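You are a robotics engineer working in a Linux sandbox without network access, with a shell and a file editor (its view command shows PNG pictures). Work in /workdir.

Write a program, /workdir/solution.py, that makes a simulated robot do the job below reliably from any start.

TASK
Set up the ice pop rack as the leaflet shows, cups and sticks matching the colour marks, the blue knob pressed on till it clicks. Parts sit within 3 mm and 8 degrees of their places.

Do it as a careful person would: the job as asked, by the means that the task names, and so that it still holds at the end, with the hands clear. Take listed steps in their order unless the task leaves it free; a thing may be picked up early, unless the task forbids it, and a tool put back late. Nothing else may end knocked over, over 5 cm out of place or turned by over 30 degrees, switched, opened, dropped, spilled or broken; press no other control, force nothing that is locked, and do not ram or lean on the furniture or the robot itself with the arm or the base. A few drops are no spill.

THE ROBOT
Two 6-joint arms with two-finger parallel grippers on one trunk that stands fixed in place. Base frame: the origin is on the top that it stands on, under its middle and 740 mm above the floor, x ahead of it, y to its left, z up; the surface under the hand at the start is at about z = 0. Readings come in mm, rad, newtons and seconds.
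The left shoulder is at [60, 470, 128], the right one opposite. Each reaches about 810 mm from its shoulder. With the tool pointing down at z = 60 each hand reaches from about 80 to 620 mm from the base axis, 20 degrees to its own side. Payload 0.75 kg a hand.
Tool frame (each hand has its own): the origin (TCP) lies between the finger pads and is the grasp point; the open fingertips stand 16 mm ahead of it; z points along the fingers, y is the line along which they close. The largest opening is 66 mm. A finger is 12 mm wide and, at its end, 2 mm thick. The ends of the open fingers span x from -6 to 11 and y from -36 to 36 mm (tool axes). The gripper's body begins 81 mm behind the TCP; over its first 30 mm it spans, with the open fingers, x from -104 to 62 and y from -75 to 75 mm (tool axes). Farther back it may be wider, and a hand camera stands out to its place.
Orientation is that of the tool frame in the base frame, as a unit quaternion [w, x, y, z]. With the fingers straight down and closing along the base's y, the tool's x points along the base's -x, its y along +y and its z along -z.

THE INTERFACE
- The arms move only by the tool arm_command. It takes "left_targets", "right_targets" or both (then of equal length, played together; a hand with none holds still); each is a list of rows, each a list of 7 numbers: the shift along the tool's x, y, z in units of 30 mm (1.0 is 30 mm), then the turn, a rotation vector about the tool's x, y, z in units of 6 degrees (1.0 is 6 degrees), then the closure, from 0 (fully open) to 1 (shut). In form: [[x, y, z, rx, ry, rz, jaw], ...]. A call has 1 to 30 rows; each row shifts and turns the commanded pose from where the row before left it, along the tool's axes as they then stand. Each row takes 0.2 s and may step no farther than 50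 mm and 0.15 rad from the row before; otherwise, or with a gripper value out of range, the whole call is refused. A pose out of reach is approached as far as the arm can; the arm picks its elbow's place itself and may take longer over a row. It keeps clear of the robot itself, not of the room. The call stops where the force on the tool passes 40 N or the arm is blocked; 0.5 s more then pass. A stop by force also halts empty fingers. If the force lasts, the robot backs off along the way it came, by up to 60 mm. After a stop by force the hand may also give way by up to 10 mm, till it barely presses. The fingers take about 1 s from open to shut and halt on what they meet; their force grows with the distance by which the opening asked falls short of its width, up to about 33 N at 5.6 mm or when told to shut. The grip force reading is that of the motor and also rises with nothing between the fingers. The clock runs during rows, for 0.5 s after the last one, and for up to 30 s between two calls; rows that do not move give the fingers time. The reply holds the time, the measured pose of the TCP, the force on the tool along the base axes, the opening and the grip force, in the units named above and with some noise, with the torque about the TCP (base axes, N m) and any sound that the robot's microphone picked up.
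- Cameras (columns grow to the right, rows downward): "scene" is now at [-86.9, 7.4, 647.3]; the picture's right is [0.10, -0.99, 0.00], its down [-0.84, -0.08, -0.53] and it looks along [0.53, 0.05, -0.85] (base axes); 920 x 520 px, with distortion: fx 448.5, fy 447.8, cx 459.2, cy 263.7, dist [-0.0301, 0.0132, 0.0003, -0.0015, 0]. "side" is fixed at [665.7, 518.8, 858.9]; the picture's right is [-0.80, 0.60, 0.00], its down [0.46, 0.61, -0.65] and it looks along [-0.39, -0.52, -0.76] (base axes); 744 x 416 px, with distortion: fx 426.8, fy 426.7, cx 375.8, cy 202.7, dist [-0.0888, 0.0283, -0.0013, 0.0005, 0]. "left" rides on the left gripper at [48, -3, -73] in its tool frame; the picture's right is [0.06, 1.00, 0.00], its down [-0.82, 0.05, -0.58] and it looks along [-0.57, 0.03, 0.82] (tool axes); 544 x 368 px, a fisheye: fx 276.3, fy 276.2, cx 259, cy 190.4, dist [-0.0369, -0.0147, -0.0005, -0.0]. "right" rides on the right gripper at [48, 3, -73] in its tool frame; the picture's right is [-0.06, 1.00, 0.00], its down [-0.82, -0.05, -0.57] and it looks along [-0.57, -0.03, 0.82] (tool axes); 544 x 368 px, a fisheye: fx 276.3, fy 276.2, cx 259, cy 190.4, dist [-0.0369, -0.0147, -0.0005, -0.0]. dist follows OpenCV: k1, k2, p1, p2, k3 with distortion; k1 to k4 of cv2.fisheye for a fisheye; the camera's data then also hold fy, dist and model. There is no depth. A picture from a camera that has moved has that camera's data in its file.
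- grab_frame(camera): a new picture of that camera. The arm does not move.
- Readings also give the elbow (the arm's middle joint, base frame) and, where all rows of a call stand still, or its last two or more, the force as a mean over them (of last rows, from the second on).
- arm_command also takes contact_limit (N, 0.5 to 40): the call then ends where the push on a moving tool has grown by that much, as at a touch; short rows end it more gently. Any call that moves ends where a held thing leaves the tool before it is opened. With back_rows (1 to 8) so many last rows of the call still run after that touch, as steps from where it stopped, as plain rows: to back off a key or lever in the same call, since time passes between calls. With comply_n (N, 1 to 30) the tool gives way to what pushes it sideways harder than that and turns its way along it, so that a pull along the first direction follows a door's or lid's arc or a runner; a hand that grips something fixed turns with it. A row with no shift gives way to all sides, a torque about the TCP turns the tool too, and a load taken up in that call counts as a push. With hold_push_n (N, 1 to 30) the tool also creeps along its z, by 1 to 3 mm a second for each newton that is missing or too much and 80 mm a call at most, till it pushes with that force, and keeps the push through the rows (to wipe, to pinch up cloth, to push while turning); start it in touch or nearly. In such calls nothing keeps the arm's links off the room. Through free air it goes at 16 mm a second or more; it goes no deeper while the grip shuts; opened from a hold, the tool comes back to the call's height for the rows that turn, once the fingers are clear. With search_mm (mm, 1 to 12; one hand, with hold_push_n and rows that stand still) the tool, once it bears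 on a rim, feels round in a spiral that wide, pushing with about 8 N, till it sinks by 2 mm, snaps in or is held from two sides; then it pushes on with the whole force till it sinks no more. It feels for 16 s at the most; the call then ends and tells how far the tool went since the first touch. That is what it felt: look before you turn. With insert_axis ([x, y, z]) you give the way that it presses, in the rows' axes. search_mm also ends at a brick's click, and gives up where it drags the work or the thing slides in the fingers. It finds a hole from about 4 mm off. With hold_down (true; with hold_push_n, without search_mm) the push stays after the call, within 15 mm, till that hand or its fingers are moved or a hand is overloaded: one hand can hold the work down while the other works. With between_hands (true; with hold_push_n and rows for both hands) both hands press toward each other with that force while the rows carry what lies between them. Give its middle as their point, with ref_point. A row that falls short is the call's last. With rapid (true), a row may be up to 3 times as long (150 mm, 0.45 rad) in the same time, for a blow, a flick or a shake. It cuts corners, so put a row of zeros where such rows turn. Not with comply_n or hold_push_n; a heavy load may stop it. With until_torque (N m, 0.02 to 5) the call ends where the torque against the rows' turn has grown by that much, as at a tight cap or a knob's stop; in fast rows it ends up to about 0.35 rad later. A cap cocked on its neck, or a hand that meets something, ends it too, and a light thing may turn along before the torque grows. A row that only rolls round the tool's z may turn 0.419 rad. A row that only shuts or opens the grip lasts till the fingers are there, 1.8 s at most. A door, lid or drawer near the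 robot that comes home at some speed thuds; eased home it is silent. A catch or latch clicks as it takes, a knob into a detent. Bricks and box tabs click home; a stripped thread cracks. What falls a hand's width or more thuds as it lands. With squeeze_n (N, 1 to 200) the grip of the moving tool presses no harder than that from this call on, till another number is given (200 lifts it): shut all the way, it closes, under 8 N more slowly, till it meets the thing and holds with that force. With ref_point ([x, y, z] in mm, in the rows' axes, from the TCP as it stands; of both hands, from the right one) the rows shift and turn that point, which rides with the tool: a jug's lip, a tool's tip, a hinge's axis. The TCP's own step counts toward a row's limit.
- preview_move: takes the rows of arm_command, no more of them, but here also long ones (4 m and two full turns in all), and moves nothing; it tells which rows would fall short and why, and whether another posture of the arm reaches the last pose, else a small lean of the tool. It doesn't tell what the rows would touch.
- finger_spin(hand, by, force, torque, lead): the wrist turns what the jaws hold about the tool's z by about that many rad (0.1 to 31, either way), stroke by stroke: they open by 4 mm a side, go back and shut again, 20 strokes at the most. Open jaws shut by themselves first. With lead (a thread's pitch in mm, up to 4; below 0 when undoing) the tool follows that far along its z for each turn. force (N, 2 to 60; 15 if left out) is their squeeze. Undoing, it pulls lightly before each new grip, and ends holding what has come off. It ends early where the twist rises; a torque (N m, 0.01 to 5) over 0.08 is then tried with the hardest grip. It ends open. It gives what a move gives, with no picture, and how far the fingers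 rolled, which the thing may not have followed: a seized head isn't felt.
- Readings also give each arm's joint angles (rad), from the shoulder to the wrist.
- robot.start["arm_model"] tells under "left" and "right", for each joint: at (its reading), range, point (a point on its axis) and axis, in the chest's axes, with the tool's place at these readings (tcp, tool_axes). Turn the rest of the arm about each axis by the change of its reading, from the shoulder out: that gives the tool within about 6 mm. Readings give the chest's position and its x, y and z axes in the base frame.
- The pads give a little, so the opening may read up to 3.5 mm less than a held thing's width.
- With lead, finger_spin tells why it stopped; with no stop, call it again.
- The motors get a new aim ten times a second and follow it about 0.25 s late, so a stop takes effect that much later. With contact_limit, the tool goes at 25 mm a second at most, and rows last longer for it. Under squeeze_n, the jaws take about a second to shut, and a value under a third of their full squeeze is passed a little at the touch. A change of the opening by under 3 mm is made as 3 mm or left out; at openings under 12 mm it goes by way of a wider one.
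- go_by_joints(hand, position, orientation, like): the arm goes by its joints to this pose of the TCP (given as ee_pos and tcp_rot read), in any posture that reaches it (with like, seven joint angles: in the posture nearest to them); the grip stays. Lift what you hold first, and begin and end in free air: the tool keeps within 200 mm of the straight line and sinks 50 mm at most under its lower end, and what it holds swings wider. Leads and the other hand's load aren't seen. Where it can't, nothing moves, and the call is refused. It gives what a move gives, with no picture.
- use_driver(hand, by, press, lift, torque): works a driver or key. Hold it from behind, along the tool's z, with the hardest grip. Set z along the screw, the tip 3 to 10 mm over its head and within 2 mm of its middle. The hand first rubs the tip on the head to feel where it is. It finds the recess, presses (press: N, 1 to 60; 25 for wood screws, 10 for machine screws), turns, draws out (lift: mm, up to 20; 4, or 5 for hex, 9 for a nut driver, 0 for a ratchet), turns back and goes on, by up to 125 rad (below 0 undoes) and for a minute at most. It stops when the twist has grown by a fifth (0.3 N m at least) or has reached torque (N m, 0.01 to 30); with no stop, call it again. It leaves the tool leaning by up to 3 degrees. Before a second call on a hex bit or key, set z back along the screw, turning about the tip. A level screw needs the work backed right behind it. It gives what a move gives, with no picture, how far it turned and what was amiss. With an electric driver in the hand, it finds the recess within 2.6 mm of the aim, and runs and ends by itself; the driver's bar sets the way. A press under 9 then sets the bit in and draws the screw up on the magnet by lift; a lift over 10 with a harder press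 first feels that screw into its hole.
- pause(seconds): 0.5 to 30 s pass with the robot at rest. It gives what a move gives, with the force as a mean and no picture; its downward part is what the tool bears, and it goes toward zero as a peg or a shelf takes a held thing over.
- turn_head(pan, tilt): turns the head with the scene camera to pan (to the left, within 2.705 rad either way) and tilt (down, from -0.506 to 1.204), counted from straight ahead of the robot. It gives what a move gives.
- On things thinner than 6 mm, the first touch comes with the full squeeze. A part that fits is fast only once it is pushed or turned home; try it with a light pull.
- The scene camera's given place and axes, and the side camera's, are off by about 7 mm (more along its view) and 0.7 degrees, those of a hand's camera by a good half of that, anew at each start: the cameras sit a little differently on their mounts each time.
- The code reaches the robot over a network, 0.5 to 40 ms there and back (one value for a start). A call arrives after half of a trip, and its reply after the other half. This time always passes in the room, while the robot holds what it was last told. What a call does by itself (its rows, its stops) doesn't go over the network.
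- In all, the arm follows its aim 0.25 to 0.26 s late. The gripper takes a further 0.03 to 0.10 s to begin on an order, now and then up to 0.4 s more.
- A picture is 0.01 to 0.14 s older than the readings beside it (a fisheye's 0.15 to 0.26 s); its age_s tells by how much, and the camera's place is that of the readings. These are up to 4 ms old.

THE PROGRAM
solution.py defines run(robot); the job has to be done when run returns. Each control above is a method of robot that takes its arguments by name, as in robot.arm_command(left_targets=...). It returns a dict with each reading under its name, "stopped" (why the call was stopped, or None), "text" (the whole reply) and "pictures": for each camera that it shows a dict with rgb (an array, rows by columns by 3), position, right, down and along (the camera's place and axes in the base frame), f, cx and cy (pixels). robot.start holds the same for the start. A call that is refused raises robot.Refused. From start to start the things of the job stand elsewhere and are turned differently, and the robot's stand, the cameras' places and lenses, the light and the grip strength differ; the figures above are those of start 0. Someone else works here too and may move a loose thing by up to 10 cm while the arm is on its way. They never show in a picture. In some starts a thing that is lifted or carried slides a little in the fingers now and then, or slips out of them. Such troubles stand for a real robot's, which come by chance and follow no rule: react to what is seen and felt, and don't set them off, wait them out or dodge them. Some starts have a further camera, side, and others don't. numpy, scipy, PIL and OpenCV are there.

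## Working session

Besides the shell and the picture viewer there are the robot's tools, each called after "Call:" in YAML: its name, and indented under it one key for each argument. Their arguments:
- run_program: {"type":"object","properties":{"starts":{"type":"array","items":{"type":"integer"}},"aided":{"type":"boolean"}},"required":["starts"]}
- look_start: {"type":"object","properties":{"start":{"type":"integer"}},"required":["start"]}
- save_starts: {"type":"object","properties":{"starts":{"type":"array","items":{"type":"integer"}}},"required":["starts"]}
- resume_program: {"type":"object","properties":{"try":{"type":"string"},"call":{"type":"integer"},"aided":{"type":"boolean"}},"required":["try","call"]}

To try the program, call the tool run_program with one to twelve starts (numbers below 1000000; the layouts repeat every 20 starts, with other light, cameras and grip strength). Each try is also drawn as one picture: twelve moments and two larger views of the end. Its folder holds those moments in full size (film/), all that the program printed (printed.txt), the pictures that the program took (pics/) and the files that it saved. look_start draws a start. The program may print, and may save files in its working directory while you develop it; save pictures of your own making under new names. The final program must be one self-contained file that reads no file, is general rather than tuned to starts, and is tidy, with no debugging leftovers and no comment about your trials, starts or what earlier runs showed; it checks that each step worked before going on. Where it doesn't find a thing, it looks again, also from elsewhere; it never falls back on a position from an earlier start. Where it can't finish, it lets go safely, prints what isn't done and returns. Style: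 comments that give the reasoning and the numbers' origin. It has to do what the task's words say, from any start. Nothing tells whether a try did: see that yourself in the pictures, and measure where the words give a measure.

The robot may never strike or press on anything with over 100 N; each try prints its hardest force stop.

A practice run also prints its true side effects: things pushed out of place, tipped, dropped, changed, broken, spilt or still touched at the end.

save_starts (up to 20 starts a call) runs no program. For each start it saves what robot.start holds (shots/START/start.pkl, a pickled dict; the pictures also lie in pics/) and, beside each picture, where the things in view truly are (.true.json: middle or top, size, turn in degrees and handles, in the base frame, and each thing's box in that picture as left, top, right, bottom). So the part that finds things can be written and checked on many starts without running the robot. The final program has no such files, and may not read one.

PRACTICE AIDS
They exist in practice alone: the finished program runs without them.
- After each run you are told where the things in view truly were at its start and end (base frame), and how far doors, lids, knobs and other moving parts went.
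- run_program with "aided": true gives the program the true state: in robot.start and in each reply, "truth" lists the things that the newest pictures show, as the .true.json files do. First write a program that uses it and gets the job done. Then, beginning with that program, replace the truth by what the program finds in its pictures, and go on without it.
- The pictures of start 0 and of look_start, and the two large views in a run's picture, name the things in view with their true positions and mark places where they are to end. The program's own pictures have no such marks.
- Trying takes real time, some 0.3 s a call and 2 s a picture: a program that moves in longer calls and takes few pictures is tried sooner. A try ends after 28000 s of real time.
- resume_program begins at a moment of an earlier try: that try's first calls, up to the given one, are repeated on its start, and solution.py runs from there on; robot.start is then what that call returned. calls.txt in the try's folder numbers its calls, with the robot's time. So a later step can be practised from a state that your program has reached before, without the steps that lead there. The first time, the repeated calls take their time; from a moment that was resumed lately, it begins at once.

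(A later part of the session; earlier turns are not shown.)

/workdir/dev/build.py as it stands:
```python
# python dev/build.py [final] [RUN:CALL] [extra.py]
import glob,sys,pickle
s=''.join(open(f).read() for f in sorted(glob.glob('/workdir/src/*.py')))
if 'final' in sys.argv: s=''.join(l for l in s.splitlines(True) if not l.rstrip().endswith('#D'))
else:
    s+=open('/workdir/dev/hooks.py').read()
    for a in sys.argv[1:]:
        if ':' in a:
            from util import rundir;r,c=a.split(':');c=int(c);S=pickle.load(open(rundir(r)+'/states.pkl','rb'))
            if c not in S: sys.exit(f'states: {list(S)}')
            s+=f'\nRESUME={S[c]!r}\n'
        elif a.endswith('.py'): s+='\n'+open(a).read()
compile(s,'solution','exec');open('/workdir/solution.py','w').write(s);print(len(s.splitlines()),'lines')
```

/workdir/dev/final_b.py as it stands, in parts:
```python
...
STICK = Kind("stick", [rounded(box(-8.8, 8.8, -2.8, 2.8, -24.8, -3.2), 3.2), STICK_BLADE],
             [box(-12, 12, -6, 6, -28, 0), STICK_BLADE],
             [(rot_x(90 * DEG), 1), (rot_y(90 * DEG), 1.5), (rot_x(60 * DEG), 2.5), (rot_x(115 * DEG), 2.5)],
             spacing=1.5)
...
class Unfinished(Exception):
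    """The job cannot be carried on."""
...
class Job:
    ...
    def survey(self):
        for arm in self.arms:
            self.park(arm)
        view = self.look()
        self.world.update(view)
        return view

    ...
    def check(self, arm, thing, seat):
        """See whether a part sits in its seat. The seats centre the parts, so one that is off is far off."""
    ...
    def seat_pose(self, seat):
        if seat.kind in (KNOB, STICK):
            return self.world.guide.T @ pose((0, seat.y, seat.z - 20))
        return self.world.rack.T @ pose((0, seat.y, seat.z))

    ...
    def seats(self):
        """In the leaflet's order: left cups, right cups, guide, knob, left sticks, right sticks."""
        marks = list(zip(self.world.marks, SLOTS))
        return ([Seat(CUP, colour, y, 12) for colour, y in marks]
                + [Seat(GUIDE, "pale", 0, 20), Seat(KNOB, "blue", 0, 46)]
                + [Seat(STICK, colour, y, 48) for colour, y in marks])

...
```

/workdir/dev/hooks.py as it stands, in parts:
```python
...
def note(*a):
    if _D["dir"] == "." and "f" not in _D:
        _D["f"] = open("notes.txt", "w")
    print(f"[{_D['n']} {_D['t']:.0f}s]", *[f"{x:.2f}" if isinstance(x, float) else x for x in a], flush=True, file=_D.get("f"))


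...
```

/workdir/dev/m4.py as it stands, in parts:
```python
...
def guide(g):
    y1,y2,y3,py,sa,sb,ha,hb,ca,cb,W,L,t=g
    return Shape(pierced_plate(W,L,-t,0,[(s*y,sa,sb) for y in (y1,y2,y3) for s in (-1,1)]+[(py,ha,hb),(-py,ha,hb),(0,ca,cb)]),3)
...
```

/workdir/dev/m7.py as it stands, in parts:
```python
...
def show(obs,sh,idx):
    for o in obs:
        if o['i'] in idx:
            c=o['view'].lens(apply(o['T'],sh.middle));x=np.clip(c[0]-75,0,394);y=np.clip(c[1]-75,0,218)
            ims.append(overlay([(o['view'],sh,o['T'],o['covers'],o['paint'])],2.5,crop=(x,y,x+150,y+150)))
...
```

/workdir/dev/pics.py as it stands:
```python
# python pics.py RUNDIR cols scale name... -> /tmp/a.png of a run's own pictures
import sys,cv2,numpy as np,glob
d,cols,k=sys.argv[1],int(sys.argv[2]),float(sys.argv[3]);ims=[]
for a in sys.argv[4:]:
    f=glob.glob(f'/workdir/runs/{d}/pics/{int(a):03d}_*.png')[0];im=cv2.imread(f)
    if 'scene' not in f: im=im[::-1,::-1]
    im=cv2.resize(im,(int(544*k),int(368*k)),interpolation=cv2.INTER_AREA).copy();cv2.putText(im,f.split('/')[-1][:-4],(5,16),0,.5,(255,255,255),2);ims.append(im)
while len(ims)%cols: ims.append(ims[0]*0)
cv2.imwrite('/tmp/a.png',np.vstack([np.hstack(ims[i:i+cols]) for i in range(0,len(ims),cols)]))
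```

View /workdir/runs/040_start170/film.png

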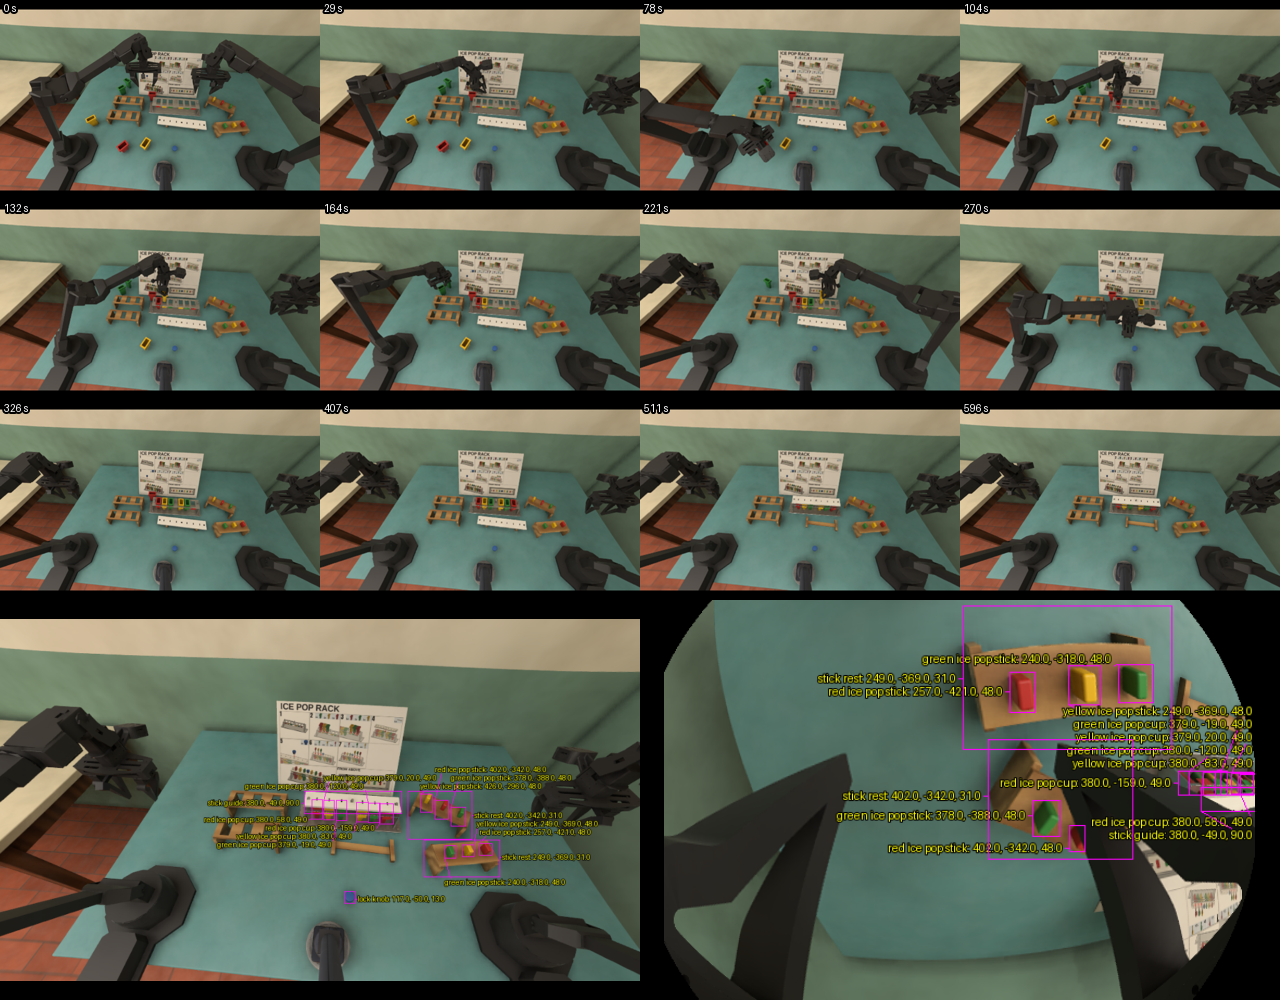

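```bash
cd /workdir/dev; ./py pics.py 040_start170 2 1.15 295 302 311 313
```

```text
(no output)
```

View /tmp/a.png

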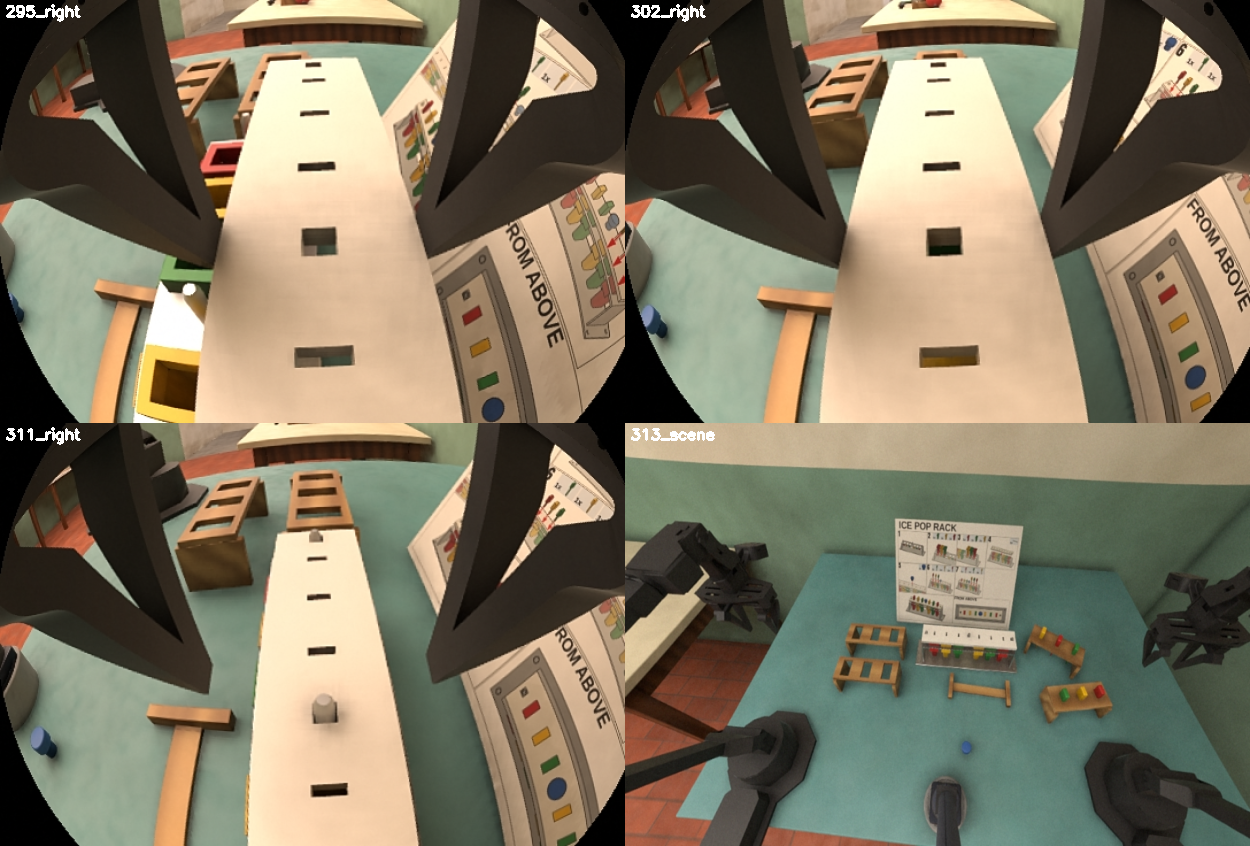

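```bash
cd /workdir/dev; cat > x_toknob.py <<'EOF'
_work = Job.work_on
def work_on(job, seat):
    if seat.kind is STICK: raise Unfinished("end of the experiment")
    _work(job, seat)
Job.work_on = work_on
EOF
python build.py x_toknob.py
```

```text
2351 lines
```

Call:
run_program:
  starts: [170]

```text
start 170: the program ran to its end; ended at 482 s after 309 calls; force stops 0; side effects: none; picture: runs/041_start170/film.png
truly, at the start (base frame, mm): red ice pop cup middle [445.0, 105.0, 37.0], turned 2.0 degrees; red ice pop stick middle [257.0, -421.0, 48.0], turned -81.0 degrees; yellow ice pop cup middle [117.0, 100.0, 37.0], turned -116.0 degrees; yellow ice pop stick middle [426.0, -296.0, 48.0], turned -118.0 degrees; green ice pop cup middle [560.0, 307.0, 37.0], turned -30.0 degrees; green ice pop stick middle [240.0, -318.0, 48.0], turned -81.0 degrees; yellow ice pop cup middle [226.0, 433.0, 37.0], turned -138.0 degrees; yellow ice pop stick middle [249.0, -369.0, 48.0], turned -81.0 degrees; green ice pop cup middle [486.0, 330.0, 37.0], turned 47.0 degrees; green ice pop stick middle [378.0, -388.0, 48.0], turned -118.0 degrees; red ice pop cup middle [94.0, 211.0, 37.0], turned -132.0 degrees; red ice pop stick middle [402.0, -342.0, 48.0], turned -118.0 degrees; stick guide middle [272.0, -91.0, 18.0], turned -93.0 degrees; lock knob middle [117.0, -50.0, 13.0], turned 2.0 degrees; cup rest middle [385.0, 255.0, 33.0], turned -90.0 degrees; cup rest middle [270.0, 255.0, 33.0], turned -90.0 degrees
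truly, at the end (base frame, mm): red ice pop cup middle [379.0, -158.0, 49.0], turned -90.0 degrees; red ice pop stick middle [257.0, -421.0, 48.0], turned -81.0 degrees; yellow ice pop cup middle [380.0, -82.0, 49.0], turned -90.0 degrees; yellow ice pop stick middle [426.0, -296.0, 48.0], turned -118.0 degrees; green ice pop cup middle [381.0, -121.0, 49.0], turned -90.0 degrees; green ice pop stick middle [240.0, -318.0, 48.0], turned -81.0 degrees; yellow ice pop cup middle [379.0, 21.0, 49.0], turned 90.0 degrees; yellow ice pop stick middle [249.0, -369.0, 48.0], turned -81.0 degrees; green ice pop cup middle [379.0, -19.0, 49.0], turned -90.0 degrees; green ice pop stick middle [378.0, -388.0, 48.0], turned -118.0 degrees; red ice pop cup middle [380.0, 58.0, 49.0], turned -90.0 degrees; red ice pop stick middle [402.0, -342.0, 48.0], turned -118.0 degrees; stick guide middle [379.0, -51.0, 90.0], turned -90.0 degrees; lock knob middle [380.0, -50.0, 108.0], turned -41.0 degrees; stick rest middle [249.0, -369.0, 31.0], turned -81.0 degrees; stick rest middle [402.0, -342.0, 31.0], turned -118.0 degrees
Not finished: end of the experiment.
Not in its place: the red stick.
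Not in its place: the yellow stick.
Not in its place: the green stick.
Not in its place: the red stick.
Not in its place: the yellow stick.
Not in its place: the green stick.
```

```bash
cd /workdir; sed -n '/===== the guide/,$p' runs/041_start170/notes.txt | grep -v "feel\|press" | cut -c1-220 | head -50; grep -n "offsets" -A8 runs/041_start170/notes.txt | cut -c1-200
```

```text
[238 390s] ===== the guide [273.48 -89.94  15.85] 0 [('right', 56, 10, 0.3)]
[240 396s] hover [273.55 -91.32  19.29] tilt 1
[240 396s] seen off by [-0.21  1.34  0.43  0.41 -0.92 -0.13]
[242 398s] near [273.75 -91.39  18.67] tilt 1
[242 398s] seen off by [-0.19  0.06 -0.62 -0.01  0.3   0.02]
[245 402s] at grasp [ 0.84 -0.64  0.    0.18 -0.08  0.15]
[246 403s] width 55.60 [ 1.24 -1.04  0.15 -0.08 -0.3   0.22]
[250 410s] grip [-0.78 -0.08 -0.85 -0.08 -0.08 -0.1 ] 0.45 0.45
[250 410s] holder [ 1.68 -0.14  1.85 -0.22  0.45 -0.2 ] 0.80 [0.51 0.55 0.88]
[251 412s] aside [0. 0.]
[258 420s] grip [ 0.03 -0.   -0.    0.17 -0.01 -0.03] 0.79 0.79
[258 420s] holder [ 1.08 -0.34  1.14  0.    0.    0.  ] 0.00 [2.5 2.5 1.5]
[258 420s] error [-0.35 -0.01 -0.42 -0.41  0.59  0.19]
[262 424s] held back [-0.91 -0.41 17.12] [-4.6, -6.9, 8.9]
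[263 424s] grip [-0.01  0.01 -0.01 -0.14 -0.    0.02] 0.77 0.77
[263 424s] holder [ 1.08 -0.34  1.14  0.    0.    0.  ] 0.00 [2.5 2.5 1.5]
[264 426s] aside [1.3  0.64]
[266 427s] grip [ 0.01 -0.01 -0.    0.14 -0.   -0.02] 0.77 0.77
[266 427s] holder [ 1.08 -0.34  1.14  0.    0.    0.  ] 0.00 [2.5 2.5 1.5]
[266 427s] error [-0.51 -0.13  0.38 -0.26  0.42  0.18]
[270 432s] dipped [ 0.28  0.45 11.69] [-0.1, -0.3, 3.2]
[272 434s] down [0.88 0.5  8.39] [14.9, 17.4, -1.1]
[274 436s] down [0.74 1.37 1.28] [-6.6, -9.2, -1.9]
[277 439s] holder [ 0.78 -1.24  1.59 -0.33  0.05 -0.21] 0.92 [0.1  0.2  0.43]
[277 439s] check the guide [ 0.78 -1.24  1.59] 0.80 -2.01 0.39
[279 444s] survey lost []
[279 444s] ===== the knob [116.21 -50.13  14.96] 0 [('right', 26, 10, 0.1)]
[281 450s] hover [119.39 -52.68  14.44] tilt 0
[281 450s] seen off by [-3.14  2.58 -0.53 -0.07  0.09 -0.  ]
[283 452s] near [119.58 -51.93  14.09] tilt 1
[283 452s] seen off by [-0.2  -0.61 -0.34 -0.56 -0.01  0.  ]
[288 458s] at grasp [-1.03 -0.65 -0.25  0.1   0.06  0.61]
[289 459s] width 24.50 [-0.93 -0.68  0.24  0.03 -0.02  0.69]
[292 464s] grip [ 0.26 -0.09  0.1  -0.04 -0.22 -0.07] 0.65 0.73
[292 464s] holder [ 0.4  -1.46  1.69 -0.07 -0.08  0.08] 0.92 [0.34 0.23 0.3 ]
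[292 464s] aside [0. 0.]
[294 466s] grip [ 0.09 -0.01 -0.11  0.02 -0.24  0.07] 0.68 0.75
[294 466s] holder [ 0.14 -1.25  1.5  -0.23 -0.15  0.16] 0.92 [0.34 0.21 0.28]
[294 466s] error [ 0.01  0.77 -1.82 -0.34 -0.02  0.41]
[297 469s] dipped [-0.13 -0.32  7.32] [-9.7, -11.9, -2.9]
[297 469s] down [-0.13 -0.32  7.32] [-9.7, -11.9, -2.9]
[298 470s] down [-0.24 -0.11  4.87] [-2.9, -4.9, 1.9]
[303 474s] SOUND ['heard: snap']
[307 478s] holder [ 0.48 -1.11  1.72 -0.19 -0.04  0.01] 0.95 [0.36 0.25 0.3 ]
[307 478s] share 0.78
[307 478s] check the knob [-0.08  0.24  1.78] 0.96 -1.52 0.44
[309 482s] survey lost []
[309 482s] FAILED Traceback (most recent call last):
  File "solution.py", line 2229, in run
    job.work()
7:[18 49s] offsets [379.53 -47.75] [ 0.41  1.05 -0.76  0.37 -1.77  1.15 -3.56 -0.72 -0.58  0.25  3.13 -0.63 -2.58] 
8- [[-0.37  0.92  0.16 -0.26 -0.25 -0.  ]
9- [ 0.72  0.73  0.98 -1.32 -0.05  0.6 ]
10- [-0.32 -1.2  -2.44 -2.07  0.29 -0.76]
11- [ 0.16 -1.09 -0.22  0.6  -0.45 -0.46]
12- [ 0.52  0.21  0.32  1.01  0.23 -0.03]
13- [-0.75  0.22 -0.58  1.01  0.39  1.05]]
14-[18 49s] head [-2.98 -7.42 12.35 -0.12 -0.01  0.04]
15-[18 49s] survey lost []
```

```bash
cd /workdir/dev; cat > x_gcheck.py <<'EOF'
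def EXPERIMENT(job):
    for arm in job.arms:
        arm.aim, arm.adrift = arm.angles, True
    arm, w = job.arms[1], job.world
    arm.drift = np.array([1.08, -0.34, 1.14])
    seat = job.seats()[6]
    job.handled, job.trail = w.guide, job.seat_pose(seat)[:3, 3]
    note("checked", job.check(arm, w.guide, seat), w.guide.T)
    show("gcheck", [job.last])
    job.survey()
    note("after", w.guide.T, [(str(t), t.home and t.home.y) for t in w.pops[:6]])
    raise Unfinished("end of the experiment")
EOF
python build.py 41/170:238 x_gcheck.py
```

```text
2360 lines
```

Call:
resume_program:
  try: "040_start170"
  call: 277

```text
start 170: the program ran to its end; ended at 451 s after 4 calls; force stops 0; side effects: none; picture: runs/042_start170/film.png
truly, at the start (base frame, mm): red ice pop cup middle [445.0, 105.0, 37.0], turned 2.0 degrees; red ice pop stick middle [257.0, -421.0, 48.0], turned -81.0 degrees; yellow ice pop cup middle [117.0, 100.0, 37.0], turned -116.0 degrees; yellow ice pop stick middle [426.0, -296.0, 48.0], turned -118.0 degrees; green ice pop cup middle [560.0, 307.0, 37.0], turned -30.0 degrees; green ice pop stick middle [240.0, -318.0, 48.0], turned -81.0 degrees; yellow ice pop cup middle [226.0, 433.0, 37.0], turned -138.0 degrees; yellow ice pop stick middle [249.0, -369.0, 48.0], turned -81.0 degrees; green ice pop cup middle [486.0, 330.0, 37.0], turned 47.0 degrees; green ice pop stick middle [378.0, -388.0, 48.0], turned -118.0 degrees; red ice pop cup middle [94.0, 211.0, 37.0], turned -132.0 degrees; red ice pop stick middle [402.0, -342.0, 48.0], turned -118.0 degrees; stick guide middle [272.0, -91.0, 18.0], turned -93.0 degrees; lock knob middle [117.0, -50.0, 13.0], turned 2.0 degrees; cup rest middle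 [385.0, 255.0, 33.0], turned -90.0 degrees; cup rest middle [270.0, 255.0, 33.0], turned -90.0 degrees
truly, at the end (base frame, mm): red ice pop cup middle [380.0, -159.0, 49.0], turned -89.0 degrees; red ice pop stick middle [257.0, -421.0, 48.0], turned -81.0 degrees; yellow ice pop cup middle [380.0, -83.0, 49.0], turned -90.0 degrees; yellow ice pop stick middle [426.0, -296.0, 48.0], turned -118.0 degrees; green ice pop cup middle [380.0, -120.0, 49.0], turned -90.0 degrees; green ice pop stick middle [240.0, -318.0, 48.0], turned -81.0 degrees; yellow ice pop cup middle [379.0, 20.0, 49.0], turned -90.0 degrees; yellow ice pop stick middle [249.0, -369.0, 48.0], turned -81.0 degrees; green ice pop cup middle [379.0, -19.0, 49.0], turned -90.0 degrees; green ice pop stick middle [378.0, -388.0, 48.0], turned -118.0 degrees; red ice pop cup middle [380.0, 58.0, 49.0], turned -91.0 degrees; red ice pop stick middle [402.0, -342.0, 48.0], turned -118.0 degrees; stick guide middle [380.0, -49.0, 90.0], turned -90.0 degrees; lock knob middle [117.0, -50.0, 13.0], turned 2.0 degrees; stick rest middle [249.0, -369.0, 31.0], turned -81.0 degrees; stick rest middle [402.0, -342.0, 31.0], turned -118.0 degrees
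Not finished: end of the experiment.
Not in its place: the red cup.
Not in its place: the yellow cup.
Not in its place: the green cup.
Not in its place: the red cup.
Not in its place: the yellow cup.
Not in its place: the green cup.
Not in its place: the red stick.
Not in its place: the yellow stick.
Not in its place: the green stick.
Not in its place: the red stick.
Not in its place: the yellow stick.
Not in its place: the green stick.
Not in its place: the guide.
Not in its place: the knob.
```

```bash
cd /workdir; head -30 runs/042_start170/notes.txt | cut -c1-260; ls runs/042_start170
```

```text
[1 444s] holder [ 2.38  0.93  3.15 -0.07 -0.05 -0.31] 0.90 [0.11 0.2  0.43]
[1 444s] check the guide [2.38 0.93 3.15] 3.26 -2.42 0.32
[1 444s] CHECK FAILED
[1 444s] checked False None
[4 451s] survey lost ['the guide', 'the red cup', 'the yellow cup', 'the green cup', 'the red cup', 'the yellow cup', 'the green cup']
[4 451s] after None [('the red cup', None), ('the yellow cup', None), ('the green cup', None), ('the red cup', None), ('the yellow cup', None), ('the green cup', None)]
[4 451s] FAILED Traceback (most recent call last):
  File "solution.py", line 2229, in run
    job.work()
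    ~~~~~~~~^^
  File "solution.py", line 2203, in work
    self.get_ready()
    ~~~~~~~~~~~~~~^^
  File "solution.py", line 2178, in get_ready
    if dev_resume(self): return  #D
       ~~~~~~~~~~^^^^^^
  File "solution.py", line 2344, in dev_resume
    EXPERIMENT(job)
    ~~~~~~~~~~^^^^^
  File "solution.py", line 2360, in EXPERIMENT
    raise Unfinished("end of the experiment")
<run_path>.Unfinished: end of the experiment

[4 451s] real 392.28 cpu 6.67 pictures 2
calls.txt
film
film.png
log.pkl
notes.txt
pics
printed.txt
solution.py
v0001_gcheck.jpg
v0004_survey.jpg
```

```bash
cd /workdir; ls; ls dev; wc -l src/*
```

```text
data
dev
pics
runs
shots
solution.py
src
start0
_e.py
_t.py
all_views.sh
basic.py
build.py
e1.py
ed.py
final_a.py
final_b.py
flt.py
geo.py
grab.py
hooks.py
ims.py
kin0.py
leads.py
lib.py
m1.py
m10.py
m11.py
m12.py
m13.py
m14.py
m15.py
m16.py
m17.py
m2.py
m3.py
m4.py
m5.py
m6.py
m7.py
m8.py
m9.py
m_aim.py
m_aim2.py
m_col.py
m_col2.py
m_col3.py
m_col4.py
m_col5.py
obs3.pkl
pics.py
py
replay.py
sh.py
src_before_tidy
src_ctx14_before
state.py
t_cal.py
t_dips.py
t_drop.py
t_grip.py
t_grips.py
t_hover.py
t_moved.py
t_moved2.py
t_one.py
t_onguide.py
t_oor.py
t_plan.py
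t_review.py
t_seated.py
t_slides.py
t_stray.py
t_survey.py
t_trouble.py
t_views.py
t_yaw.py
util.py
x_dip.py
x_gcheck.py
x_jump.py
x_jump2.py
x_lay.py
x_letdown.py
x_toknob.py
x_twist.py
x_weak.py
    13 src/00_head.py
    83 src/10_geometry.py
   124 src/20_shapes.py
   102 src/25_parts.py
   117 src/27_body.py
   155 src/30_view.py
   182 src/40_fit.py
   305 src/50_world.py
   232 src/60_arm.py
   275 src/70_plan.py
   651 src/80_job.py
  2239 total
```

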